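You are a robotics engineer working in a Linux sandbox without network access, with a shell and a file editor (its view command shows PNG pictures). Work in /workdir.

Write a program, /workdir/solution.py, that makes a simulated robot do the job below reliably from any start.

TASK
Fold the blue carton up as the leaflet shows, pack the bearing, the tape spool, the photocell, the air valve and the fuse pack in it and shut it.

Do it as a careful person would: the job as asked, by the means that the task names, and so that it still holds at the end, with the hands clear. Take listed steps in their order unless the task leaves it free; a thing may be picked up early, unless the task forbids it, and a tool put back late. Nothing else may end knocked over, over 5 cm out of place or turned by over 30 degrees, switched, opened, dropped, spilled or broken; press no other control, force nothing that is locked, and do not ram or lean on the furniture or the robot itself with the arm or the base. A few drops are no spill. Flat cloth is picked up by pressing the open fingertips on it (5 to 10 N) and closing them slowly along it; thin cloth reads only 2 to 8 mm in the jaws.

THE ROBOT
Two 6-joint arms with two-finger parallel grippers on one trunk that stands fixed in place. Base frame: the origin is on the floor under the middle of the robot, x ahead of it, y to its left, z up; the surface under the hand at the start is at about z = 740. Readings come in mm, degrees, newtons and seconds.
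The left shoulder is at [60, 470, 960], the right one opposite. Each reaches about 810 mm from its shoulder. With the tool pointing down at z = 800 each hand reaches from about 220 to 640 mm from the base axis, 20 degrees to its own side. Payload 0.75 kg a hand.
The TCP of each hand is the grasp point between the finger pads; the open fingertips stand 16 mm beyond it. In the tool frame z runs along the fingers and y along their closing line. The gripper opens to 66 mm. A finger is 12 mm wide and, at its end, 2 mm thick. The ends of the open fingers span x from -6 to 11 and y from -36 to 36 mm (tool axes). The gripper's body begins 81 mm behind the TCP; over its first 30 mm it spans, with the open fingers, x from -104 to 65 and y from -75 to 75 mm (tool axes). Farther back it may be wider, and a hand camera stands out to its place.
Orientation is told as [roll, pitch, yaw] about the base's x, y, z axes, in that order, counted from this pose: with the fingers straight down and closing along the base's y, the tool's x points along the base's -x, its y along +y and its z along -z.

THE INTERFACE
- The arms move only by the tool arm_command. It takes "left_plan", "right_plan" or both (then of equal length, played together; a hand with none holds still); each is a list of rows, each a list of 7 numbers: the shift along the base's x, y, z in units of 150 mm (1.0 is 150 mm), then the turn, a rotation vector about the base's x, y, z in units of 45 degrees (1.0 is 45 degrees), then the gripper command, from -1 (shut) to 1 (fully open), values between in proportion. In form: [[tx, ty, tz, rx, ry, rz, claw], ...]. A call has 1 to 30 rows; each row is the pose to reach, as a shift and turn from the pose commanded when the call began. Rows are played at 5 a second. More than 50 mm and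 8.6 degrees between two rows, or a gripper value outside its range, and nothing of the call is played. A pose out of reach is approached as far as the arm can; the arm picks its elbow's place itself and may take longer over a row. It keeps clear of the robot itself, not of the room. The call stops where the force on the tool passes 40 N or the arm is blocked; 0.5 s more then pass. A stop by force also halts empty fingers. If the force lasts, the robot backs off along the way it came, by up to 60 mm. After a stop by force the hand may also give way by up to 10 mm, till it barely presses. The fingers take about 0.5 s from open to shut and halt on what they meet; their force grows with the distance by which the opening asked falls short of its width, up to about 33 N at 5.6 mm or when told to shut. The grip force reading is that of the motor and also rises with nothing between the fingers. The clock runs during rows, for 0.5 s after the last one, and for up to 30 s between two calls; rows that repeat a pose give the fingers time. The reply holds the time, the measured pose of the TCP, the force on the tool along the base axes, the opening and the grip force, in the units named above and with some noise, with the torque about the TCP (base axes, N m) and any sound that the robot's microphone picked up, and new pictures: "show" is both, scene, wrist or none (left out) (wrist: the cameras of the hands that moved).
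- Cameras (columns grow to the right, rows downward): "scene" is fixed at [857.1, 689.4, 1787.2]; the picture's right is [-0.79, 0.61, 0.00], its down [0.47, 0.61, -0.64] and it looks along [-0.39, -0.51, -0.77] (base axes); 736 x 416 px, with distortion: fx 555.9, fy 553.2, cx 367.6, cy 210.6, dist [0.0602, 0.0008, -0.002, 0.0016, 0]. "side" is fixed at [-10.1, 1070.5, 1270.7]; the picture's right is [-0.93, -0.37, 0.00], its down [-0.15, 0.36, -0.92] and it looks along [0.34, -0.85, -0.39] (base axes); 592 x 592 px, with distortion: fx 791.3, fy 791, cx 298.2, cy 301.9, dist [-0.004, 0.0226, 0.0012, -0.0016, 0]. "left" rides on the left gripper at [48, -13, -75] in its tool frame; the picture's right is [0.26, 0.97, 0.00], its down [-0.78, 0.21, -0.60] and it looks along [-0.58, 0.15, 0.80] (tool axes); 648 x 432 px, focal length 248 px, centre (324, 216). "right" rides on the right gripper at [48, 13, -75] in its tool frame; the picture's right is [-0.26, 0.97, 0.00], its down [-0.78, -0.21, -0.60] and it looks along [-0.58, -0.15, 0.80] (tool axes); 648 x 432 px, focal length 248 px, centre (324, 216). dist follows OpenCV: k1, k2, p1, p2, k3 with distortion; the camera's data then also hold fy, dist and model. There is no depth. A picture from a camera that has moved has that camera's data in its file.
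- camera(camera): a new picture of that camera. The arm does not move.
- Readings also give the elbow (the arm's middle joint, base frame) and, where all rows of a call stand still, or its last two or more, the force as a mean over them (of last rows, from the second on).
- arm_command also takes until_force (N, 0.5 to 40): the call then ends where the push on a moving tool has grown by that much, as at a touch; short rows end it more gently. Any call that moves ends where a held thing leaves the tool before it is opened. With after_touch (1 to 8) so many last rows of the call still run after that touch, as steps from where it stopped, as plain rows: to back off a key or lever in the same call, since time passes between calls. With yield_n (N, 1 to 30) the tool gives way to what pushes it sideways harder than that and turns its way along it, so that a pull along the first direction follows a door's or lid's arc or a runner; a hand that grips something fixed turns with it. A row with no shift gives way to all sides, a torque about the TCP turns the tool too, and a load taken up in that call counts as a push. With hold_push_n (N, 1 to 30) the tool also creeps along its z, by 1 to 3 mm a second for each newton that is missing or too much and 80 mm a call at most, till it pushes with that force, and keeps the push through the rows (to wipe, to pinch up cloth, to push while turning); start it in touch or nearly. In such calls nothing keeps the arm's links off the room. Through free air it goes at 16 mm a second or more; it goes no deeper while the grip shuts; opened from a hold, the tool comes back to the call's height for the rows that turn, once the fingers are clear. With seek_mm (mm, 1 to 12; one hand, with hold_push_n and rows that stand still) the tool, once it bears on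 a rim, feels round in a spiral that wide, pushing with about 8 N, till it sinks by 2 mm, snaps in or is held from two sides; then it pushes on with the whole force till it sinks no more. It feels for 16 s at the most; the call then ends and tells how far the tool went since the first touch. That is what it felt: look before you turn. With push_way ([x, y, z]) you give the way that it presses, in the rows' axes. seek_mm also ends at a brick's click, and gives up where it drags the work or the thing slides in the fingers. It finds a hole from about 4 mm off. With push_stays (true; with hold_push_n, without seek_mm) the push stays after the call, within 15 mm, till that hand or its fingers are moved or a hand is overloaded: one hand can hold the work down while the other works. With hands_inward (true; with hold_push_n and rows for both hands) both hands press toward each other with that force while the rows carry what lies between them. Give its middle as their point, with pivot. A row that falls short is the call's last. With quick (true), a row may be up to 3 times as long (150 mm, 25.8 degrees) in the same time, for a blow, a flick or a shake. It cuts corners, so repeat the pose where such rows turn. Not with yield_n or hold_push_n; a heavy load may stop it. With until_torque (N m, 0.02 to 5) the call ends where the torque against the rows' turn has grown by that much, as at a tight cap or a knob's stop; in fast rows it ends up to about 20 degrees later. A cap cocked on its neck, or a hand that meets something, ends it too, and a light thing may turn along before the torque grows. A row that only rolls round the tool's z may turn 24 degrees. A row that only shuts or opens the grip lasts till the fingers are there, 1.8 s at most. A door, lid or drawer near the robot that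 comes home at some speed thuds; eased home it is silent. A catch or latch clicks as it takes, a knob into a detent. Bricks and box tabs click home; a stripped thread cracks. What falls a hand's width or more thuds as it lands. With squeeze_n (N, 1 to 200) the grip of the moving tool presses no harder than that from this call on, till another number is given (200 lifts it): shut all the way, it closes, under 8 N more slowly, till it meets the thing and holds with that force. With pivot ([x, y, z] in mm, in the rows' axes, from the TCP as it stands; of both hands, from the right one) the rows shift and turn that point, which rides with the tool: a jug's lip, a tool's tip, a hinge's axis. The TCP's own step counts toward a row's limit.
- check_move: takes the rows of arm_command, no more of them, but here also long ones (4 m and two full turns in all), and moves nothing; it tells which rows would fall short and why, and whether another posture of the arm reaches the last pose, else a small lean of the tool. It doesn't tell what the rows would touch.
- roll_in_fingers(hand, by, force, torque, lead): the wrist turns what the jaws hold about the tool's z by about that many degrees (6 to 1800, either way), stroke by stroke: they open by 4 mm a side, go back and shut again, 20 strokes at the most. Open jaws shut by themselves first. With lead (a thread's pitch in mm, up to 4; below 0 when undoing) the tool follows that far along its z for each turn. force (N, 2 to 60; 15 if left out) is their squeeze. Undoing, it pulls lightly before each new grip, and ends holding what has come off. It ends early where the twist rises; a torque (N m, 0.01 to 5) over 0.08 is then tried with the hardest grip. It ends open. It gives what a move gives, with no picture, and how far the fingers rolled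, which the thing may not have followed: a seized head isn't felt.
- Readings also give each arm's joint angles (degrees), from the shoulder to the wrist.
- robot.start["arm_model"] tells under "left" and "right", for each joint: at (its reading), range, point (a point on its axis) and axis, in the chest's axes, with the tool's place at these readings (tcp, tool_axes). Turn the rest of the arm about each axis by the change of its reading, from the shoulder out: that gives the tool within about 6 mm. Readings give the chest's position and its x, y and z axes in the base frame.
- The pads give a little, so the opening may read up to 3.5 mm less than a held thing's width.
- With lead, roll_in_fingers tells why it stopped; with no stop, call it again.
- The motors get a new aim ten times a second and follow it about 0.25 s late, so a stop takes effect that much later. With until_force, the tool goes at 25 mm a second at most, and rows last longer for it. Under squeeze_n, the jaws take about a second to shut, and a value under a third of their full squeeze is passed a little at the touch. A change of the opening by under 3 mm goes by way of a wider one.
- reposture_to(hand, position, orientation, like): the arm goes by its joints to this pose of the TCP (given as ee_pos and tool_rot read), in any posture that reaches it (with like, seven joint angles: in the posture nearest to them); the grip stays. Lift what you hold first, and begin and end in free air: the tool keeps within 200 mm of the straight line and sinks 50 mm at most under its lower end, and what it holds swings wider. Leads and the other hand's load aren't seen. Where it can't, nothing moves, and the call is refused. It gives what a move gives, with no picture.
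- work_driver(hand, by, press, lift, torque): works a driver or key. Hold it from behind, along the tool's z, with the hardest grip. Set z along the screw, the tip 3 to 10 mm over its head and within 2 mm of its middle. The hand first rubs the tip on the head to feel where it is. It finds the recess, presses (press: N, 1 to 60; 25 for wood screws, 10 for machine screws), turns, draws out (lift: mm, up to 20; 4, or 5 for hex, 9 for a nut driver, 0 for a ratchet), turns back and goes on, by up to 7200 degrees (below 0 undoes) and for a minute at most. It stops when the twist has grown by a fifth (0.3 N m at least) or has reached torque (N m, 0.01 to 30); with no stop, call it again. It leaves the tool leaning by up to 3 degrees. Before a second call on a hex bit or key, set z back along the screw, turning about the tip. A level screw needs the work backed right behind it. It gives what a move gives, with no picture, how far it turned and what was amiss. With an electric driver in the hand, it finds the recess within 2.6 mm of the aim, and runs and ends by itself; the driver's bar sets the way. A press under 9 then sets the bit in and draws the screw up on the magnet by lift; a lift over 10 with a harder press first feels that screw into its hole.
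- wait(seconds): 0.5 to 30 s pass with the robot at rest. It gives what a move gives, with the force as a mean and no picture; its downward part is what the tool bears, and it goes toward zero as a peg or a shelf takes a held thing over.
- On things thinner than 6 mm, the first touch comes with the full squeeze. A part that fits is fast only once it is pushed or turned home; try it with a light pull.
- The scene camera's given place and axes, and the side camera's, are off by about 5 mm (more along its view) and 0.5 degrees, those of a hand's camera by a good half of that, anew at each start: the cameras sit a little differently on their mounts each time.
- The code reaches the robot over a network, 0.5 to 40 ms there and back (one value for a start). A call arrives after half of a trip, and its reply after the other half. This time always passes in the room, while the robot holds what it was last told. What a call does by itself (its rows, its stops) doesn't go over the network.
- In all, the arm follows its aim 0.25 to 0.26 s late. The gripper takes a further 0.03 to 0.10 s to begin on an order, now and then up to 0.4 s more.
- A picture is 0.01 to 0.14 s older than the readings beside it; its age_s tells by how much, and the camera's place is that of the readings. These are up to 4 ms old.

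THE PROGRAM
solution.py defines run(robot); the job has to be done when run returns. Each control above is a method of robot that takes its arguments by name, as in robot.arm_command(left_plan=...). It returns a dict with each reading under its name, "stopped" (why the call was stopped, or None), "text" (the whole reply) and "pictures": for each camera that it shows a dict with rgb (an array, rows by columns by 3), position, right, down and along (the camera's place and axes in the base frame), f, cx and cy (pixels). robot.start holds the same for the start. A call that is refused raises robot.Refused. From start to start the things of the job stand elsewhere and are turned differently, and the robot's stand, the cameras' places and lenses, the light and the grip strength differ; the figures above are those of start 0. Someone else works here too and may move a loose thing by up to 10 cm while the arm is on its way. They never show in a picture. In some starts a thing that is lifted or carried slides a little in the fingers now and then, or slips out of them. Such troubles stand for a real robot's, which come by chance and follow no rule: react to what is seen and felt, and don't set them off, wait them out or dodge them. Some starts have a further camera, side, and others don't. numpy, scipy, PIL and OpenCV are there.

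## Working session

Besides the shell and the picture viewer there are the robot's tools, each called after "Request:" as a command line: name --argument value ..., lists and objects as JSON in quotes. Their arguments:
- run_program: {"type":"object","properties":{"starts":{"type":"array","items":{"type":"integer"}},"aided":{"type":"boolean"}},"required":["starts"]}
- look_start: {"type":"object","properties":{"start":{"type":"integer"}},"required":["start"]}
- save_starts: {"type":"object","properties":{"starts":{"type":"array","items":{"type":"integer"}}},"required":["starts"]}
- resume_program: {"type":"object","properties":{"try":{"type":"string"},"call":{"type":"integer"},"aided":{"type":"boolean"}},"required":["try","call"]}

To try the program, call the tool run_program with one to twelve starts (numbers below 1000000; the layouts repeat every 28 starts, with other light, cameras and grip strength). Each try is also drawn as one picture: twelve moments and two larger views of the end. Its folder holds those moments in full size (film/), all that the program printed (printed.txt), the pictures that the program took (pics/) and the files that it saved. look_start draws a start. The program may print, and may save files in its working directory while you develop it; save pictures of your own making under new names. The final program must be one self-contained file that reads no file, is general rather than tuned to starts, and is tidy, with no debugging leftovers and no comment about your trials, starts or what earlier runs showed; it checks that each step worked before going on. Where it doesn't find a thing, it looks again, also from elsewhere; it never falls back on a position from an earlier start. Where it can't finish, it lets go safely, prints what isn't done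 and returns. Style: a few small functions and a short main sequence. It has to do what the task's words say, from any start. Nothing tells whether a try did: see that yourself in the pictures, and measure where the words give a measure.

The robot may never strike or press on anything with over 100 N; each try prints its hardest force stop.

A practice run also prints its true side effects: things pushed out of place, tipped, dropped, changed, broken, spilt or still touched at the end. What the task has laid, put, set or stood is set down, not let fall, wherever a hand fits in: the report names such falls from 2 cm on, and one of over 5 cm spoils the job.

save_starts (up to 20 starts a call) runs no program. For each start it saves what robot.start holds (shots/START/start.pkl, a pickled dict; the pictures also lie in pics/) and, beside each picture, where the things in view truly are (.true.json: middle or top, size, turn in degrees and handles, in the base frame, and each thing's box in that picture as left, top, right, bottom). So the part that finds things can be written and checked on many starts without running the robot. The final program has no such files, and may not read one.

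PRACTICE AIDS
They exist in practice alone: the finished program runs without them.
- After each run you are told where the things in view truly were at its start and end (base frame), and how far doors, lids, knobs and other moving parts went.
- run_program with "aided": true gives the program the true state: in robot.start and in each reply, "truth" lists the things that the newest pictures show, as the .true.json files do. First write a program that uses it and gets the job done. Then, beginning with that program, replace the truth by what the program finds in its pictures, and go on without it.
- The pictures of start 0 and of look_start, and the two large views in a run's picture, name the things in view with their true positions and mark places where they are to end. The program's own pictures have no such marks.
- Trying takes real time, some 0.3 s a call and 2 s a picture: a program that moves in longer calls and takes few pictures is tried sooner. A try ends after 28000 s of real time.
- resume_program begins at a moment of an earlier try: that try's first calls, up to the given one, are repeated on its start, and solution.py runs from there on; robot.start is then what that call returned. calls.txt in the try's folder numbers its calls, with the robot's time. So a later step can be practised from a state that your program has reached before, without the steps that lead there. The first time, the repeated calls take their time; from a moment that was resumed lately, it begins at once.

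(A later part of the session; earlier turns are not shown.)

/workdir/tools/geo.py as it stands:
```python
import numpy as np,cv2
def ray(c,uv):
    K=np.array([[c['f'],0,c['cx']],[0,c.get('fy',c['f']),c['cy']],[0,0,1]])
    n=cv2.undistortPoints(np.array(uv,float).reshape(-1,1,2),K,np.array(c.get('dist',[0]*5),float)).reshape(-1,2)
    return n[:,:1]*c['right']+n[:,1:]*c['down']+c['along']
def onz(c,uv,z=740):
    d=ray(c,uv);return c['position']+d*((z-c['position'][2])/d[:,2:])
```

View /workdir/tmp/m.png

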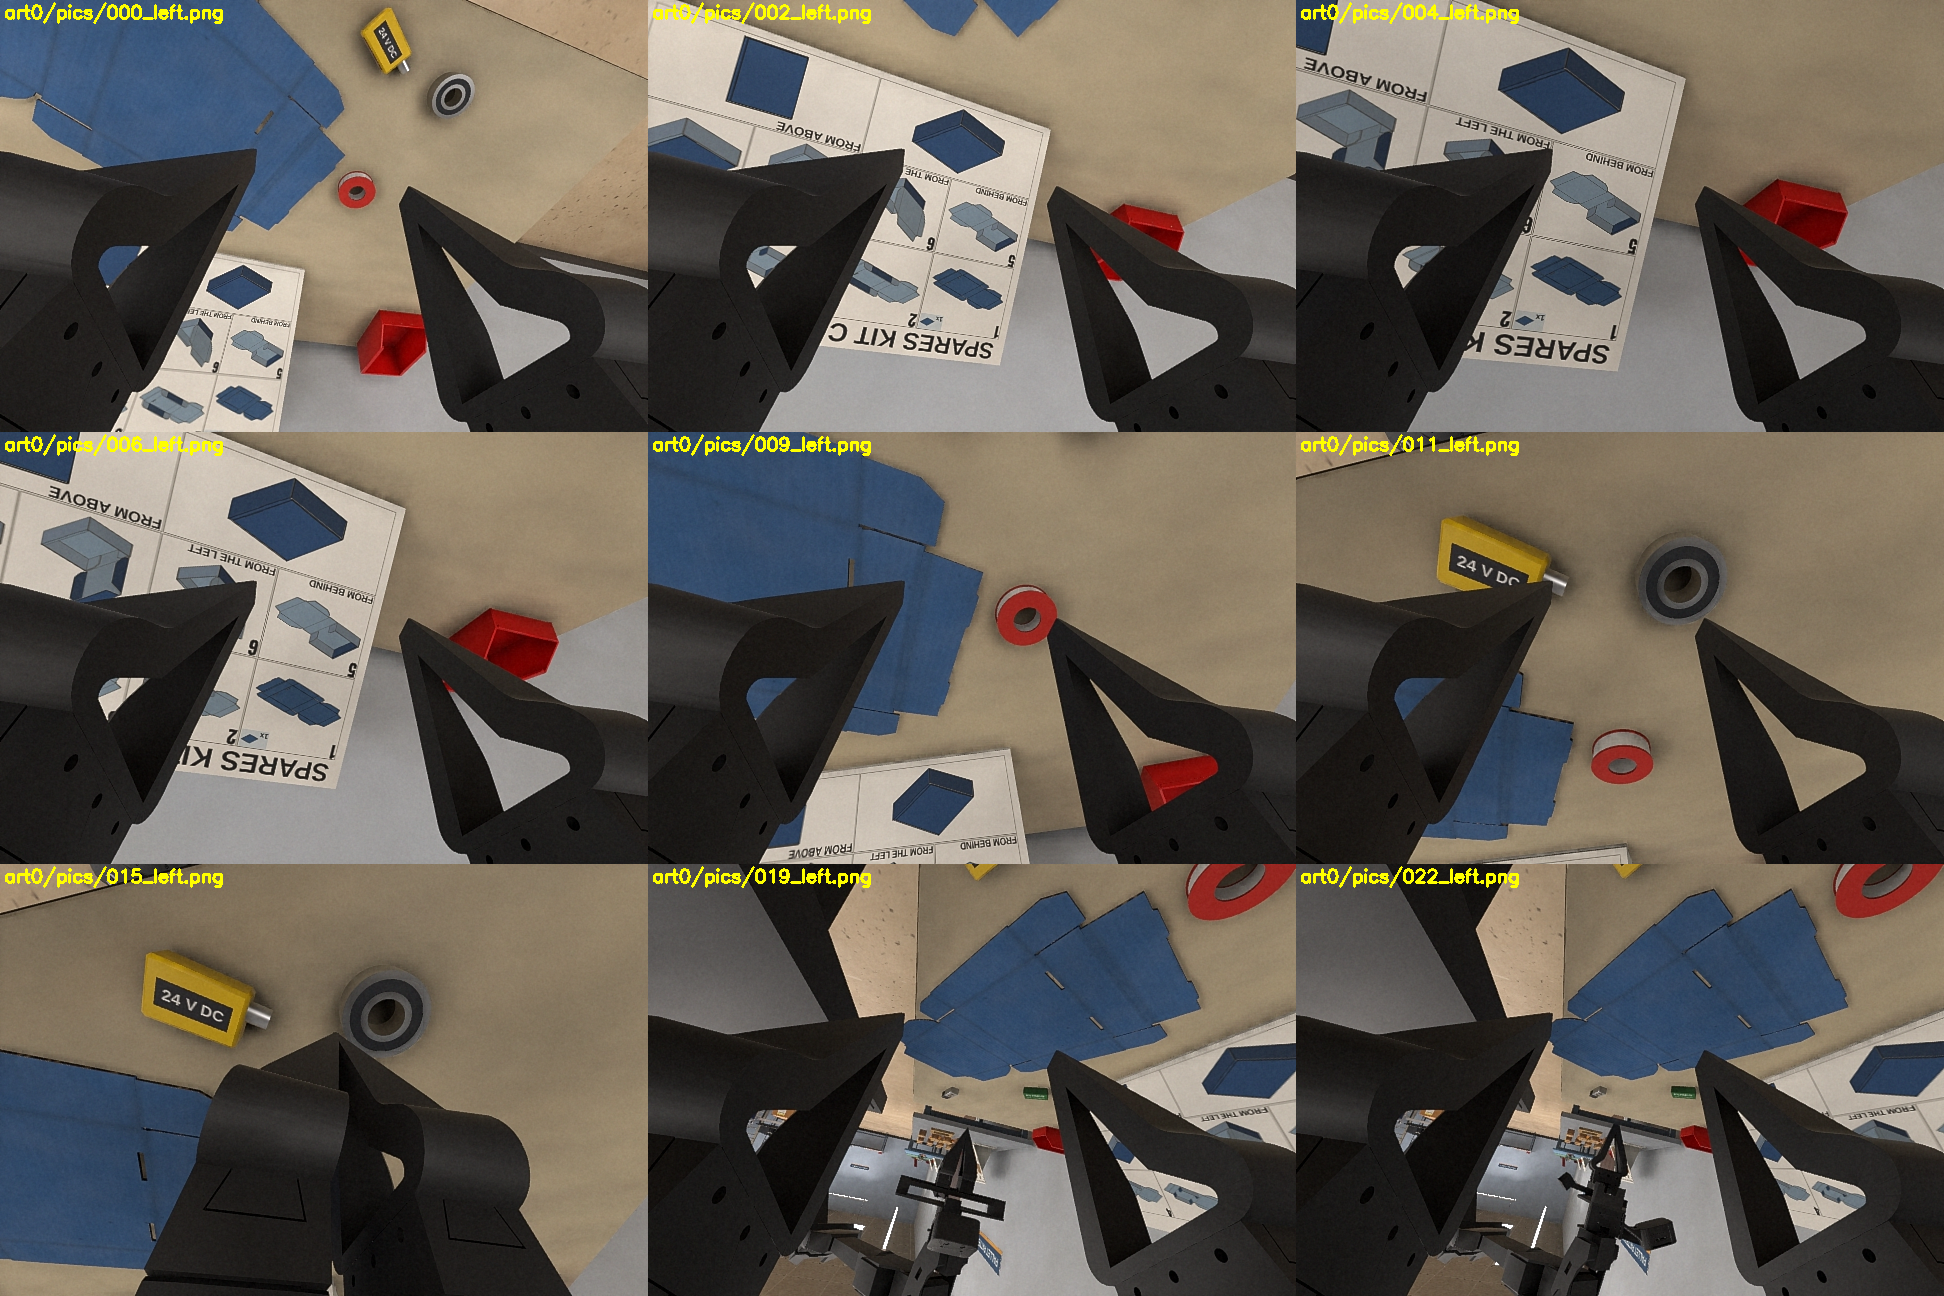

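```bash
cd /workdir; cat >> tools/geo.py <<'E'
def proj(c,P):
    P=np.asarray(P,float);d=P-c['position'];z=d@c['along'];x=d@c['right']/z;y=d@c['down']/z
    k=c.get('dist',[0]*5);r2=x*x+y*y;s=1+k[0]*r2+k[1]*r2**2+k[4]*r2**3
    xd=x*s+2*k[2]*x*y+k[3]*(r2+2*x*x);yd=y*s+k[2]*(r2+2*y*y)+2*k[3]*x*y
    return np.stack([c['f']*xd+c['cx'],c.get('fy',c['f'])*yd+c['cy']],-1)
def truth(s):
    import json,glob
    T={}
    for f in glob.glob(f'/workdir/shots/{s}/pics/*.true.json'):
        for t in json.load(open(f))['things']: T[t['name']]=t
    return T
CEN={'right front ear':(120.4,-107.5),'left front ear':(-120.4,-107.5),'right back ear':(120.4,105.2),'left back ear':(-120.4,105.2),'right side':(120.7,0),'left side':(-120.7,0),'front wall':(0,-105.7),'wall top':(0,-133.1),'inner wall':(0,-160.2),'lid':(0,206.3),'right lid wing':(110.5,209.3),'left lid wing':(-110.5,209.3),'lid flap':(0,302.4),'back wall':(0,105.7),'':(0,0)}
def flatpose(T):
    A=[];B=[]
    for k,v in CEN.items():
        n=('blue carton '+k).strip()
        if n in T: A.append(v);B.append(T[n]['centre'][:2])
    A=np.array(A);B=np.array(B);a=A-A.mean(0);b=B-B.mean(0)
    th=np.arctan2((a[:,0]*b[:,1]-a[:,1]*b[:,0]).sum(),(a*b).sum())
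    R=np.array([[np.cos(th),-np.sin(th)],[np.sin(th),np.cos(th)]])
    return (*(B.mean(0)-R@A.mean(0)),th)
E
python3 - <<'E'
import sys,pickle;sys.path.insert(0,'tools')
from geo import *
k=2
ys,xs=np.meshgrid(np.arange(-210,350,1/k),np.arange(-170,170,1/k))
L=[]
for s in range(28):
    st=pickle.load(open(f'shots/{s}/start.pkl','rb'));x,y,th=flatpose(truth(s))
    P=np.stack([x+np.cos(th)*xs-np.sin(th)*ys,y+np.sin(th)*xs+np.cos(th)*ys,xs*0+742.5],-1)
    c=st['pictures']['scene'];uv=proj(c,P).astype(np.float32)
    im=cv2.remap(c['rgb'],uv[...,0],uv[...,1],cv2.INTER_CUBIC).astype(np.float32)
    L.append(im)
f=lambda im:np.clip((im[...,2]-im[...,0])/(im.sum(2)+20)*5+0.2,0,1).astype(np.float32)
ref=f(L[2]);acc=[]
for s in [0,1,2,3,4,6,10,12,13,14,16,18,23,26,27]:
    W=np.eye(3,dtype=np.float32)
    for b in (15,4):
        cc,W=cv2.findTransformECC(cv2.GaussianBlur(ref,(0,0),b),cv2.GaussianBlur(f(L[s]),(0,0),b),W,cv2.MOTION_HOMOGRAPHY,(3,40,1e-5))
    acc.append((s,W))
Wm=np.mean([w for s,w in acc],0)
out=np.median([cv2.warpPerspective(L[s],W@np.linalg.inv(Wm),xs.shape[::-1],flags=cv2.WARP_INVERSE_MAP|cv2.INTER_LINEAR)/L[s][250:450,300:500].mean((0,1))*[60,100,150] for s,W in acc],0)
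out=cv2.resize(np.clip(out,0,255).astype(np.uint8)[...,::-1],None,fx=1.5,fy=1.5,interpolation=cv2.INTER_CUBIC)
cv2.imwrite('tmp/blank_raw.png',out)
for y in range(-200,350,20):
    for x in range(-160,170,20): cv2.circle(out,((y+210)*3,(x+170)*3),1,(0,0,255),-1)
    cv2.putText(out,str(y),((y+210)*3-12,12),0,.4,(0,0,0))
for x in range(-160,170,20): cv2.putText(out,str(x),(0,(x+170)*3),0,.4,(0,0,0))
cv2.imwrite('tmp/a.png',out)
E
```

```text
(no output)
```

View /workdir/tmp/a.png

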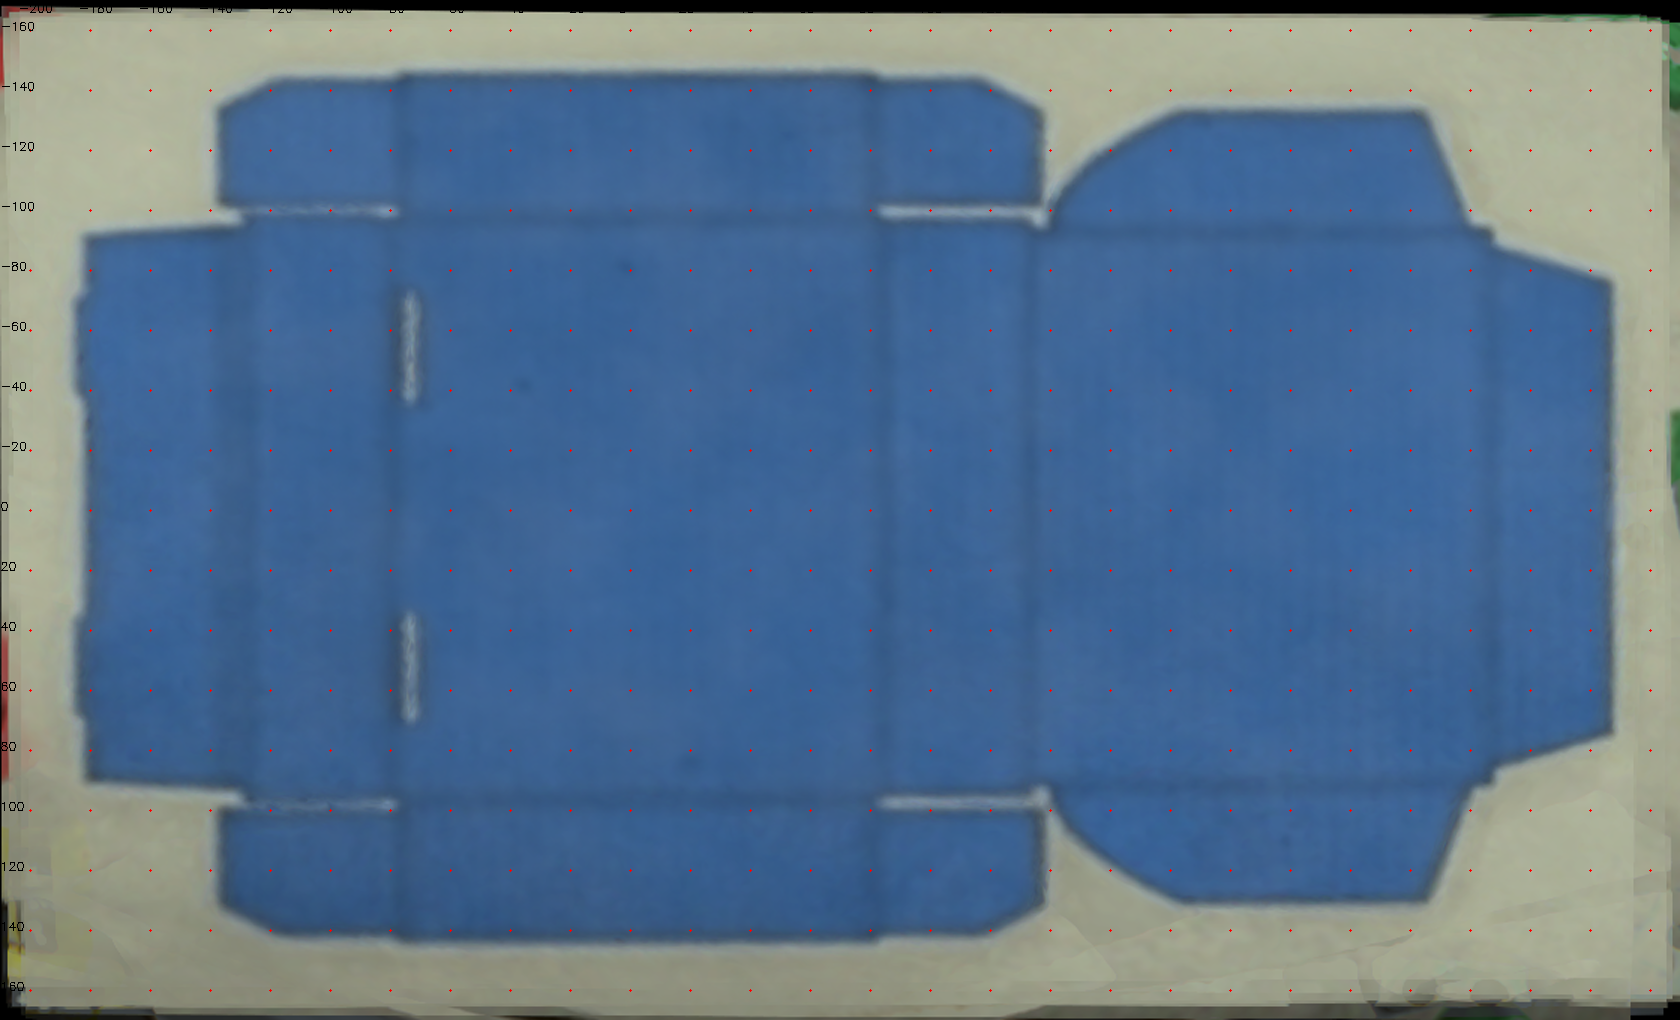

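View /workdir/runs/003_start0/film.png

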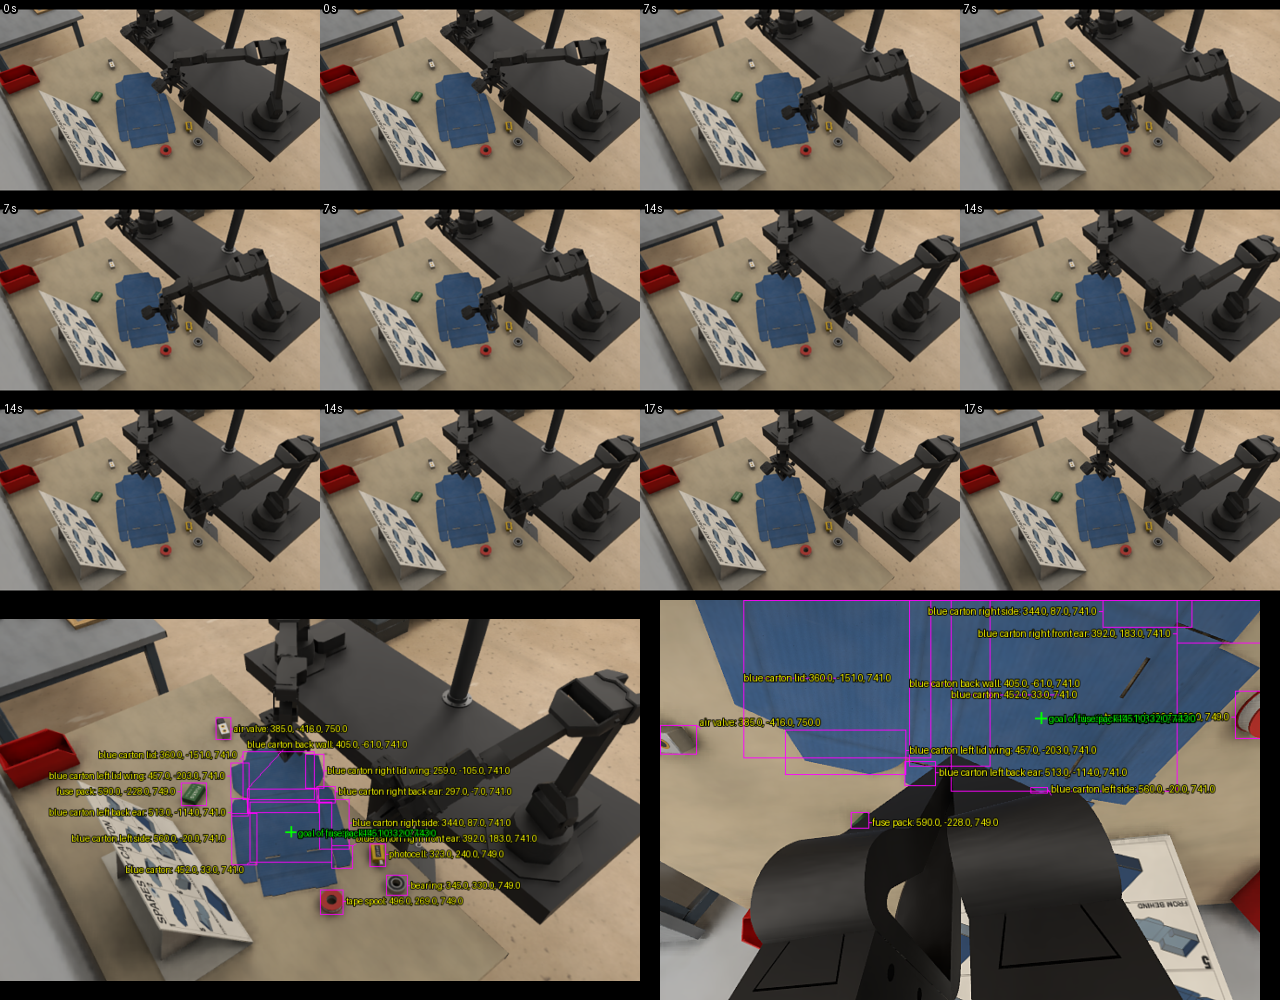

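```bash
cd /workdir; cat > dev/kin.py <<'E'
import pickle, time
import numpy as np, cv2
from scipy.spatial.transform import Rotation as Rot
from scipy.optimize import least_squares
np.set_printoptions(precision=1, suppress=True, linewidth=200)
HANDS = ('left', 'right')
SIDE = {'left': 1, 'right': -1}
R0 = np.diag([-1., 1., -1.])
def rpy2R(rpy): return Rot.from_euler('xyz', rpy, degrees=True).as_matrix() @ R0
def R2rpy(R): return Rot.from_matrix(R @ R0).as_euler('xyz', degrees=True)
def unit(v):
    v = np.asarray(v, float); return v/np.linalg.norm(v, axis=-1, keepdims=True)
def rot(axis, deg):
    a = {'x':[1,0,0],'y':[0,1,0],'z':[0,0,1]}[axis] if isinstance(axis,str) else axis
    return cv2.Rodrigues(unit(a)*np.radians(deg))[0]
def rv(R): return np.degrees(Rot.from_matrix(R).as_rotvec())
def vr(v): return cv2.Rodrigues(np.radians(np.asarray(v, float)))[0]
FLANGE = np.diag([1., 1., 1.])
LIM = np.array([[-175,175],[-104,70],[2,178],[-175,175],[-105,126],[-175,175.]])
def chain(h, q):
    """joint points, joint axes, TCP and tool axes"""
    s = SIDE[h]; p = np.array([60., 470*s, 960]); R = np.eye(3); P = []; A = []
    for a, ax, d in zip(q, ([0,0,-s],[0,1,0],[0,1,0],[0,0,-s],[0,1,0],[0,0,-s]), ([0,0,0],[59.55,0,300],[0,0,200],[0,0,100],[0,0,104.7],[0,0,95])):
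        P.append(p); A.append(R@ax); R = R@rot(ax, a); p = p+R@d
    return np.array(P), np.array(A), p, R
def fk(h, q): return chain(h, q)[2:]
def ik(h, p, R, near=None):
    s = SIDE[h]; w = p-199.7*R[:,2]-[60, 470*s, 960]
    a, b, d = np.hypot(59.55, 300), 300., np.linalg.norm(w)
    if d > a+b-0.5: return None
    off = np.degrees(np.arctan2(59.55, 300)); head = np.degrees(np.arctan2(w[1], w[0]))
    q2 = np.degrees(np.arccos(w[2]/d)-np.arccos((a*a+d*d-b*b)/(2*a*d)))-off
    q3 = 180-np.degrees(np.arccos((a*a+b*b-d*d)/(2*a*b)))+off
    M = (rot('z', head)@rot('y', q2+q3)).T@R
    q5 = np.degrees(np.arccos(np.clip(M[2,2],-1,1))); q4 = np.degrees(np.arctan2(M[1,2], M[0,2])); q6 = np.degrees(np.arctan2(M[2,1], -M[2,0]))
    wrap = lambda x: (x+180) % 360-180
    Q = np.array([[-s*head, q2, q3, -s*q4, q5, -s*q6], [-s*head, q2, q3, wrap(-s*q4+180), -q5, wrap(-s*q6+180)]])
    return Q[0] if near is None else Q[np.argmin(np.abs(Q-near).sum(1))]
def joints(r, h): return np.delete(np.array(r[h+'_joint angles'], float), 2)
E
cat > dev/bot.py <<'E'
class Bot:
    def __init__(s, robot):
        s.r = robot; s.last = robot.start; s.log = []
        s.p = {h: np.array(s.last[h+'_ee_pos'], float) for h in HANDS}
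        s.R = {h: rpy2R(s.last[h+'_tool_rot']) for h in HANDS}
        s.g = {h: s.last[h+'_gripper_width'] for h in HANDS}
        s.T = {}; s.n = -1
        s.note(s.last, 'start')
    def note(s, r, tag):
        s.n += 1
        for t in r.get('truth', []) or []: s.T[t['name']] = t
        s.log.append(dict(tag=tag, r=r, last=s.last, p={h:v.copy() for h,v in s.p.items()}, R={h:v.copy() for h,v in s.R.items()}))
    def q(s, h): return ik(h, s.p[h], s.R[h], joints(s.last, h))
    def line(s, h, way, step=30, turn=7):
        rows = []; p0, R1, g0 = s.p[h], s.R[h], s.g[h]
        for p, R, g in way:
            p = p0 if p is None else np.array(p, float); R = R1 if R is None else R; g = g0 if g is None else g
            w = rv(R@R1.T); n = max(1, int(np.ceil(np.linalg.norm(p-p0)/step)), int(np.ceil(np.linalg.norm(w)/turn)))
            rows += [(p0+(p-p0)*k/n, vr(w*k/n)@R1, g) for k in range(1, n+1)]
            p0, R1, g0 = p, R, g
        return rows
    def swing(s, h, p, R, g=None):
        q0 = s.q(h); q1 = ik(h, np.array(p, float), R); g = s.g[h] if g is None else g
        for n in range(1, 200):
            P = [fk(h, q0+(q1-q0)*k/n) for k in range(n+1)]
            if all(np.linalg.norm(a[0]-b[0]) < 40 and np.linalg.norm(rv(a[1]@b[1].T)) < 8 for a, b in zip(P, P[1:])): break
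        return [(p, R, g) for p, R in P[1:]]
    def play(s, tag='', quiet=False, **kw):
        rows = {h: kw.pop(h) for h in HANDS if h in kw}
        n = max(map(len, rows.values()))
        for h, L in rows.items():
            rows[h] = L+[L[-1]]*(n-len(L))
            for p, R, g in L:
                if ik(h, p, R) is None: raise Exception(f'unreachable {tag} {h} {p}')
        for i in range(0, n, 30):
            plans = {}
            for h, L in rows.items():
                plans[h+'_plan'] = [[*map(float,(p-s.p[h])/150), *map(float, rv(R@s.R[h].T)/45), float(np.clip(g/33-1,-1,1))] for p, R, g in L[i:i+30]]
                s.p[h], s.R[h], s.g[h] = L[i:i+30][-1]
            s.last = s.r.arm_command(**plans, **kw)
            s.note(s.last, tag)
            if s.last['stopped']: break
        r = s.last
        for h in rows:
            if not quiet: print(s.n, tag, h[0], 't', r['clock'], 'cmd', s.p[h], 'err', np.array(r[h+'_ee_pos'])-s.p[h], rv(rpy2R(r[h+'_tool_rot'])@s.R[h].T), 'F', r[h+'_ft_force'], 'w', r[h+'_gripper_width'], r['stopped'] or '')
        s.extra(r)
        return r
    def extra(s, r):
        for l in r['text'].split('\n'):
            if not l.startswith(('clock','left_','right_','chest','left joints allow','right joints allow')): print('   !!', l[:250])
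    def cam(s, c, tag=''):
        r = s.r.camera(camera=c); s.note(r, tag); return r['pictures'][c]
    def save(s): pickle.dump(s.log, open('log.pkl','wb'))
E
cat > dev/e2.py <<'E'
def run(robot):
    b = Bot(robot); rng = np.random.default_rng(1)
    c = np.array(b.T['blue carton back wall']['centre'])
    park = {h: ([400, 480*SIDE[h], 1020], rpy2R([0,0,0]), 66) for h in HANDS}
    try:
        for h in HANDS:
            b.play('park', **{k: b.swing(k, *park[k]) for k in HANDS})
            n = 0
            while n < 26:
                p = c+[rng.uniform(-100,100), rng.uniform(-100,150)*SIDE[h], rng.uniform(110,230)]
                head = -45*SIDE[h]+rng.uniform(-60,60)
                R = rot('z', head)@rot('y', -rng.uniform(0,55))@R0@rot('z', rng.choice([0,0,90,-90,150,-150])+rng.uniform(-15,15))
                q = ik(h, p, R)
                if q is None or (q < LIM[:,0]+18).any() or (q > LIM[:,1]-8).any() or q[4] < 15 or abs(q[3]) > 80: continue
                look = R@[-0.3,0,0.95]; hit = p+look*(741-p[2])/look[2]
                if look[2] > -0.6 or np.linalg.norm((hit-c)*[1.5,1,1]) > 130: continue
                rows = b.swing(h, p, R, 66 if n % 3 else 0)
                if min(r[0][2] for r in rows) < 840 or max(r[0][0] for r in rows) > 600: continue
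                b.play('cal', **{h: rows+rows[-1:]*2}, show='wrist'); n += 1
    finally:
        b.save()
E
cat dev/kin.py dev/bot.py dev/e2.py > solution.py; python3 - <<'E'
from solution import *
for s in (0,23,26):
  st=pickle.load(open(f'shots/{s}/start.pkl','rb'))
  for h in HANDS:
    m=st['arm_model'][h];q=np.delete(m['at'],2);p,R=fk(h,q);print(p-m['tcp']-[0,0,960],p-st[h+'_ee_pos'],rv(R@np.array(m['tool_axes'])),ik(h,p,R)-q)
for e in pickle.load(open('runs/003_start0/log.pkl','rb')):
  r=e['r']
  if 'clock' in r:
    print(*[(fk(h,joints(r,h))[0]-r[h+'_ee_pos'],rv(fk(h,joints(r,h))[1]@rpy2R(r[h+'_tool_rot']).T)) for h in HANDS])
E
```

```text
[-0.1 -0.  -0. ] [-0.1 -0.   0.1] [ 0.  0. -0.] [ 0.  0.  0. -0. -0. -0.]
[-0.1  0.1 -0. ] [-0.2  0.2 -0. ] [-0.   0.   0.1] [ 0.  0. -0. -0.  0. -0.]
[-0. -0.  0.] [ 0.1 -0.1  0. ] [ 0.   0.  -0.1] [ 0. -0.  0. -0.  0.  0.]
[-0.1 -0.1  0. ] [-0.2 -0.1  0.2] [-0.   0.1  0. ] [ 0.  0. -0. -0.  0.  0.]
[-0.1 -0.   0.1] [ 0.1 -0.1  0.1] [-0.  0. -0.] [ 0. -0.  0.  0.  0.  0.]
[-0.1 -0.   0.1] [-0.1  0.2  0.2] [0. 0. 0.] [-0.  0. -0.  0.  0. -0.]
(array([-0.1,  0.3,  0.2]), array([-0. ,  0.1,  0. ])) (array([-0. ,  0. , -0.1]), array([-0.,  0., -0.]))
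(array([0.1, 0.2, 0.4]), array([-0.,  0., -0.])) (array([ 0.1, -0. , -0.1]), array([-0. , -0. ,  0.1]))
(array([ 0.1,  0.3, -0.3]), array([ 0.1,  0.1, -0.1])) (array([-0.1, -0.1,  0.2]), array([ 0.1, -0. , -0. ]))
(array([-0.2, -0.6, -0.3]), array([ 0. ,  0.1, -0.1])) (array([-0.1, -0.1,  0.2]), array([ 0.1, -0. , -0. ]))
(array([0.3, 0.1, 0. ]), array([0. , 0.1, 0. ])) (array([0.1, 0.1, 0.3]), array([-0., -0., -0.]))
(array([ 0. ,  0.2, -0.1]), array([ 0.1,  0.1, -0. ])) (array([-0.2, -0.1, -0.2]), array([-0.1,  0.1, -0. ]))
(array([-0.3, -0.1, -0.2]), array([-0. ,  0.1,  0. ])) (array([-0.2, -0.1,  0.3]), array([-0., -0., -0.]))
(array([-0. , -0.4,  0.3]), array([-0.1, -0. , -0.1])) (array([-0.1, -0.2,  0.2]), array([-0. , -0. ,  0.1]))
(array([0.2, 0.2, 0.1]), array([ 0. , -0.1, -0.1])) (array([-0.1, -0.1,  0.5]), array([-0.1,  0. ,  0.1]))
(array([0.1, 0.2, 0. ]), array([ 0. , -0.1, -0.1])) (array([-0.4,  0.1,  0.3]), array([0. , 0.1, 0.1]))
```

Request:
run_program --starts '[3,15]' --aided true

```text
start 3: the program ran to its end; ended at 244 s after 61 calls; force stops 0; side effects: none; picture: runs/004_start3/film.png
truly, at the start (base frame, mm): blue carton middle [396.0, 20.0, 741.0], turned 173.0 degrees; bearing middle [374.0, 360.0, 749.0], turned -137.0 degrees; blue carton inside top [396.0, 19.0, 743.0], turned 173.0 degrees; tape spool middle [529.0, 282.0, 749.0], turned 66.0 degrees; photocell middle [266.0, 235.0, 749.0], turned -103.0 degrees; air valve middle [468.0, -368.0, 750.0], turned -5.0 degrees; fuse pack middle [299.0, -407.0, 749.0], turned -82.0 degrees; blue carton right front ear middle [291.0, 142.0, 741.0], turned to -0.0 degrees (shut 90.0, open 0.0); blue carton front wall middle [410.0, 125.0, 741.0], turned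 to -0.0 degrees (shut 90.0, open 0.0); blue carton wall top middle [414.0, 152.0, 741.0], turned to -0.0 degrees (shut 90.0, open 0.0); blue carton inner wall middle [417.0, 179.0, 741.0], turned to 0.0 degrees (shut 90.0, open 0.0); blue carton right side middle [277.0, 36.0, 741.0], turned to 0.0 degrees (shut 90.0, open 0.0); blue carton right lid wing middle [260.0, -173.0, 741.0], turned to 0.0 degrees (shut 90.0, open 0.0); blue carton lid middle [370.0, -184.0, 741.0], turned to 0.0 degrees (shut 90.0, open 0.0); blue carton back wall middle [383.0, -85.0, 741.0], turned to -0.0 degrees (shut 90.0, open 0.0); blue carton right back ear middle [263.0, -68.0, 741.0], turned to 0.0 degrees (shut 90.0, open 0.0)
truly, at the end (base frame, mm): blue carton middle [396.0, 20.0, 741.0], turned 173.0 degrees; bearing middle [374.0, 360.0, 749.0], turned -137.0 degrees; blue carton inside top [396.0, 19.0, 743.0], turned 173.0 degrees; tape spool middle [529.0, 282.0, 749.0], turned 66.0 degrees; photocell middle [266.0, 235.0, 749.0], turned -103.0 degrees; air valve middle [468.0, -368.0, 750.0], turned -5.0 degrees; fuse pack middle [299.0, -407.0, 749.0], turned -82.0 degrees; blue carton lid middle [370.0, -184.0, 741.0], turned to 0.0 degrees (shut 90.0, open 0.0); blue carton back wall middle [383.0, -85.0, 741.0], turned to -0.0 degrees (shut 90.0, open 0.0); blue carton left lid wing middle [479.0, -202.0, 741.0], turned to 0.0 degrees (shut 90.0, open 0.0); blue carton left back ear middle [502.0, -100.0, 741.0], turned to 0.0 degrees (shut 90.0, open 0.0); blue carton lid flap middle [357.0, -279.0, 741.0], turned to 0.0 degrees (shut 90.0, open 0.0); blue carton right lid wing middle [260.0, -173.0, 741.0], turned to 0.0 degrees (shut 90.0, open 0.0); blue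 carton right back ear middle [263.0, -68.0, 741.0], turned to 0.0 degrees (shut 90.0, open 0.0); blue carton left side middle [516.0, 5.0, 741.0], turned to 0.0 degrees (shut 90.0, open 0.0); blue carton right side middle [277.0, 36.0, 741.0], turned to 0.0 degrees (shut 90.0, open 0.0)
truly, parts that move: blue carton right front ear turns from 90 (shut) to 0 (open) degrees: -0 at the start, -0 to -0 on the way, -0 at the end; blue carton front wall turns from 90 (shut) to 0 (open) degrees: -0 at the start, -0 to -0 on the way, -0 at the end; blue carton wall top turns from 90 (shut) to 0 (open) degrees: -0 at the start, -0 to -0 on the way, -0 at the end; blue carton inner wall turns from 90 (shut) to 0 (open) degrees: 0 at the start, 0 to 0 on the way, 0 at the end; blue carton right side turns from 90 (shut) to 0 (open) degrees: 0 at the start, 0 to 0 on the way, 0 at the end; blue carton right lid wing turns from 90 (shut) to 0 (open) degrees: 0 at the start, 0 to 0 on the way, 0 at the end; blue carton lid turns from 90 (shut) to 0 (open) degrees: 0 at the start, 0 to 0 on the way, 0 at the end; blue carton back wall turns from 90 (shut) to 0 (open) degrees: -0 at the start, -0 to -0 on the way, -0 at the end
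w 66.0 
37 cal r t 154.5 cmd [403.2  -9.6 885.2] err [ -1.5  -3.4 -13.4] [-2.8  1.1 -0.1] F [9.0, 8.0, -2.4] w 0.0 
39 cal r t 163.2 cmd [ 386.4 -178.7  945.5] err [-0.1  0.2 -6.2] [-1.7  2.3 -0.1] F [7.7, 5.4, 0.0] w 66.0 
40 cal r t 169.7 cmd [ 426.1 -107.7  932. ] err [-1.6 -4.1 -1.8] [-0.7 -0.2 -0.2] F [-7.8, -6.2, -1.1] w 66.0 
41 cal r t 174.5 cmd [452.8 -71.2 880.2] err [-1.7 -4.1 -2.6] [-0.2  1.9 -0.3] F [-8.7, -8.7, -0.6] w 0.0 
42 cal r t 178.6 cmd [ 343.5 -100.3  946.9] err [ 0.2 -1.6 -8.1] [-1.1  0.1 -0.1] F [6.1, 9.8, 0.4] w 65.8 
43 cal r t 180.3 cmd [338.8 -42.3 940.6] err [-1.2 -6.  -1.7] [-1.1 -0.4 -0.3] F [-4.4, -6.6, 0.0] w 65.8 
44 cal r t 185.9 cmd [ 338.9 -230.1  887.2] err [-2.4 -0.5 -2.5] [-0.8  2.  -0. ] F [5.2, 5.2, -1.9] w 0.0 
45 cal r t 188.4 cmd [310.4 -87.6 913.3] err [-1.9 -4.2 -1.1] [-1.6  1.3 -0.3] F [-3.1, -6.1, -0.1] w 65.8 
46 cal r t 190.5 cmd [380.  -97.1 868.7] err [-4.6 -3.5 -0.5] [-0.8  2.   0.4] F [-3.6, -7.0, 0.4] w 65.8 
47 cal r t 193.0 cmd [ 330.3 -105.7  941.2] err [ -3.7  -2.9 -10.9] [-1.5  2.1  0.6] F [-0.3, 0.5, -5.1] w 0.0 
48 cal r t 198.2 cmd [ 322.9 -103.1  892.1] err [-2.2 -1.8 -6.6] [-1.6  0.2 -0.2] F [6.8, 5.4, -2.1] w 66.0 
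50 cal r t 206.5 cmd [ 463.  -109.6  921. ] err [-2.4 -2.2 -2.2] [-1.7  1.5 -0.4] F [-10.3, -8.3, -2.7] w 66.0 
51 cal r t 211.6 cmd [342.3 -69.4 903.5] err [-1.7 -2.7 -9.7] [-0.7  0.6  0.2] F [5.0, 8.3, -1.5] w 0.0 
52 cal r t 216.8 cmd [368.4 -22.9 863.3] err [-3.  -4.  -1.5] [-2.1  1.2 -0.2] F [-6.5, -8.6, 0.1] w 65.8 
53 cal r t 220.5 cmd [ 354.6 -108.7  889.6] err [-0.2 -3.6 -8.1] [-1.   1.8  0.3] F [5.1, 7.6, -2.2] w 65.8 
54 cal r t 223.0 cmd [ 360.9 -149.4  877.9] err [-3.4 -4.2  0.4] [0.1 0.6 0.4] F [-5.6, -5.9, -1.0] w 0.0 
55 cal r t 226.1 cmd [429.9 -11.1 858.3] err [-2.9 -4.5 -1.9] [-0.7  1.9 -0.3] F [-5.8, -6.3, -0.1] w 66.0 
56 cal r t 228.9 cmd [437.2 -91.  965.4] err [ -1.3  -1.2 -13.9] [-2.3  2.3  0. ] F [10.0, 9.0, 1.5] w 66.0 
57 cal r t 230.6 cmd [402.9 -97.6 891.7] err [-1.1 -2.3  2. ] [-1.3  0.9 -0.4] F [1.3, 1.1, 3.6] w 0.0 
58 cal r t 235.7 cmd [ 297.4 -149.6  868.6] err [-0.5 -3.6 -2.8] [-1.   1.2  0.4] F [2.4, 6.9, -2.8] w 66.0 
59 cal r t 239.0 cmd [ 365.4 -103.9  945.1] err [-2.7 -2.2 -0.7] [-0.1  1.3  0.2] F [-5.7, -5.5, -1.3] w 66.0 
60 cal r t 240.3 cmd [ 386.2 -138.1  936.8] err [-0.5 -2.2  0.2] [-0.1  1.6 -0.2] F [-6.4, -6.8, -1.7] w 0.0 
61 cal r t 243.9 cmd [ 415.7 -155.4  892.9] err [-0.8 -1.1  3.8] [ 0.4 -0.2  0.3] F [0.2, 1.0, 3.2] w 66.0

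start 15: the program ran to its end; ended at 256 s after 63 calls; force stops 0; side effects: none; picture: runs/004_start15/film.png
truly, at the start (base frame, mm): blue carton middle [400.0, 68.0, 741.0], turned -179.0 degrees; bearing middle [329.0, 313.0, 749.0], turned 91.0 degrees; blue carton inside top [400.0, 66.0, 743.0], turned -179.0 degrees; tape spool middle [480.0, 408.0, 749.0], turned -31.0 degrees; photocell middle [482.0, 323.0, 749.0], turned 8.0 degrees; air valve middle [335.0, -335.0, 750.0], turned 25.0 degrees; fuse pack middle [492.0, -426.0, 749.0], turned -14.0 degrees; blue carton right lid wing middle [291.0, -142.0, 741.0], turned to 0.0 degrees (shut 90.0, open 0.0); blue carton lid middle [402.0, -138.0, 741.0], turned to 0.0 degrees (shut 90.0, open 0.0); blue carton inner wall middle [399.0, 228.0, 741.0], turned to 0.0 degrees (shut 90.0, open 0.0); blue carton wall top middle [399.0, 201.0, 741.0], turned to -0.0 degrees (shut 90.0, open 0.0); blue carton right back ear middle [281.0, -38.0, 741.0], turned to 0.0 degrees (shut 90.0, open 0.0); blue carton back wall middle [401.0, -38.0, 741.0], turned to -0.0 degrees (shut 90.0, open 0.0); blue carton front wall middle [399.0, 174.0, 741.0], turned to -0.0 degrees (shut 90.0, open 0.0); blue carton lid flap middle [403.0, -234.0, 741.0], turned to 0.0 degrees (shut 90.0, open 0.0); blue carton right front ear middle [279.0, 174.0, 741.0], turned to -0.0 degrees (shut 90.0, open 0.0)
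truly, at the end (base frame, mm): blue carton middle [400.0, 68.0, 741.0], turned -179.0 degrees; bearing middle [329.0, 313.0, 749.0], turned 91.0 degrees; blue carton inside top [400.0, 66.0, 743.0], turned -179.0 degrees; tape spool middle [480.0, 408.0, 749.0], turned -31.0 degrees; photocell middle [482.0, 323.0, 749.0], turned 8.0 degrees; air valve middle [335.0, -335.0, 750.0], turned 25.0 degrees; fuse pack middle [492.0, -426.0, 749.0], turned -14.0 degrees; blue carton back wall middle [401.0, -38.0, 741.0], turned to -0.0 degrees (shut 90.0, open 0.0); blue carton lid middle [402.0, -138.0, 741.0], turned to 0.0 degrees (shut 90.0, open 0.0); blue carton left back ear middle [521.0, -36.0, 741.0], turned to 0.0 degrees (shut 90.0, open 0.0); blue carton left lid wing middle [512.0, -140.0, 741.0], turned to 0.0 degrees (shut 90.0, open 0.0); blue carton right back ear middle [281.0, -38.0, 741.0], turned to 0.0 degrees (shut 90.0, open 0.0); blue carton right lid wing middle [291.0, -142.0, 741.0], turned to 0.0 degrees (shut 90.0, open 0.0); blue carton left side middle [521.0, 69.0, 741.0], turned to 0.0 degrees (shut 90.0, open 0.0); blue carton right side middle [279.0, 67.0, 741.0], turned to 0.0 degrees (shut 90.0, open 0.0); blue carton lid flap middle [403.0, -234.0, 741.0], turned to 0.0 degrees (shut 90.0, open 0.0)
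truly, parts that move: blue carton right lid wing turns from 90 (shut) to 0 (open) degrees: 0 at the start, 0 to 0 on the way, 0 at the end; blue carton lid turns from 90 (shut) to 0 (open) degrees: 0 at the start, 0 to 0 on the way, 0 at the end; blue carton inner wall turns from 90 (shut) to 0 (open) degrees: 0 at the start, 0 to 0 on the way, 0 at the end; blue carton wall top turns from 90 (shut) to 0 (open) degrees: -0 at the start, -0 to -0 on the way, -0 at the end; blue carton right back ear turns from 90 (shut) to 0 (open) degrees: 0 at the start, 0 to 0 on the way, 0 at the end; blue carton back wall turns from 90 (shut) to 0 (open) degrees: -0 at the start, -0 to -0 on the way, -0 at the end; blue carton front wall turns from 90 (shut) to 0 (open) degrees: -0 at the start, -0 to -0 on the way, -0 at the end; blue carton lid flap turns from 90 (shut) to 0 (open) degrees: 0 at the start, 0 to 0 on the way, 0 at the end
.4 941.3] err [-0.6 -2.2 -8. ] [-2.7  0.9 -0.9] F [1.2, 3.2, -3.2] w 66.1 
40 cal r t 170.4 cmd [381.2 -50.6 961.9] err [-1.1 -1.6 -0. ] [0.1 1.4 0.2] F [-5.5, -7.8, -2.1] w 66.1 
41 cal r t 175.4 cmd [302.5 -46.9 885.1] err [-0.5 -2.5 -6.7] [-2.6  1.  -1.5] F [2.1, 9.1, -2.7] w 0.0 
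42 cal r t 177.6 cmd [ 341.1 -100.   882.9] err [-0.7 -2.1 -5.4] [-2.6  1.8 -0. ] F [3.9, 7.3, -2.2] w 65.8 
44 cal r t 185.5 cmd [388.7  50.2 880.4] err [-0.1 -3.2 -1.1] [-1.6 -0.5 -0.4] F [-4.4, -10.7, 0.4] w 65.8 
45 cal r t 187.8 cmd [421.2  37.4 885.2] err [ -0.5  -3.2 -17. ] [-3.1  0.9 -0.1] F [7.1, 8.5, -2.7] w 0.0 
47 cal r t 196.4 cmd [ 404.4 -131.7  945.5] err [-1.3  1.7 -7.2] [-1.9  2.3  0.2] F [7.5, 6.2, -1.9] w 66.1 
48 cal r t 203.0 cmd [444.1 -60.7 932. ] err [-1.4 -2.7 -0.1] [-0.8 -0.5 -0.1] F [-5.6, -5.8, 0.3] w 66.1 
49 cal r t 204.8 cmd [361.5 -53.3 946.9] err [-0.4  1.3 -9.9] [-1.   0.3 -0.3] F [6.1, 9.3, -0.7] w 0.0 
50 cal r t 206.5 cmd [356.8   4.7 940.6] err [ 0.5 -2.   0. ] [-1.  -0.6 -0.3] F [-1.5, -2.3, -0.5] w 66.1 
51 cal r t 212.1 cmd [ 356.9 -183.1  887.2] err [-1.7 -0.7 -2.3] [-1.   2.4  0. ] F [3.7, 5.3, -1.7] w 66.1 
52 cal r t 214.6 cmd [328.4 -40.6 913.3] err [-1.  -2.6  0.7] [-1.6  1.4 -0.5] F [-0.7, -1.0, 0.8] w 0.0 
53 cal r t 216.8 cmd [398.  -50.1 868.7] err [-3.2 -1.7 -0.4] [-0.7  2.   0.3] F [-3.0, -7.9, 1.3] w 66.1 
54 cal r t 219.3 cmd [348.3 -58.7 941.2] err [ -2.   -2.4 -12.4] [-1.5  2.3  0.3] F [2.2, 3.1, -3.1] w 66.1 
55 cal r t 224.6 cmd [340.9 -56.1 892.1] err [-2.  -1.1 -6.7] [-1.9  0.4 -0. ] F [6.7, 7.4, -2.5] w 0.0 
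57 cal r t 232.2 cmd [481.  -62.6 921. ] err [-10.6   6.6  -5.6] [  0.3   3.5 -16.8] F [-3.3, -3.1, 0.0] w 66.1 
   !! right hand out of reach, approached as far as the arm can: row 2 (row 2: the arm is stretched; short by 3.0 mm and 3.0 degrees)
58 cal r t 237.6 cmd [360.3 -22.4 903.5] err [ -8.9   3.9 -14.3] [  1.8   0.1 -16.3] F [5.8, 10.3, -1.0] w 66.1 
59 cal r t 242.8 cmd [386.4  24.1 863.3] err [-10.6   4.7  -3. ] [  3.2   4.4 -15.8] F [-5.8, -10.8, -0.3] w 0.0 
60 cal r t 246.5 cmd [372.6 -61.7 889.6] err [ -8.7   3.7 -11.2] [  7.5   0.  -13.9] F [3.9, 8.6, -2.6] w 66.1 
61 cal r t 249.1 cmd [ 378.9 -102.4  877.9] err [-10.3   4.1  -0.9] [ -0.9  -2.4 -16.2] F [-3.7, -5.6, -0.4] w 66.1 
62 cal r t 253.8 cmd [455.2 -44.  965.4] err [-10.    5.4  -3.5] [  0.3   8.1 -15.2] F [-10.0, -7.7, -2.6] w 0.0 
63 cal r t 255.6 cmd [420.9 -50.6 891.7] err [-7.4  7.6  2. ] [  0.3   4.5 -16.3] F [1.1, 1.0, 2.9] w 66.1
```

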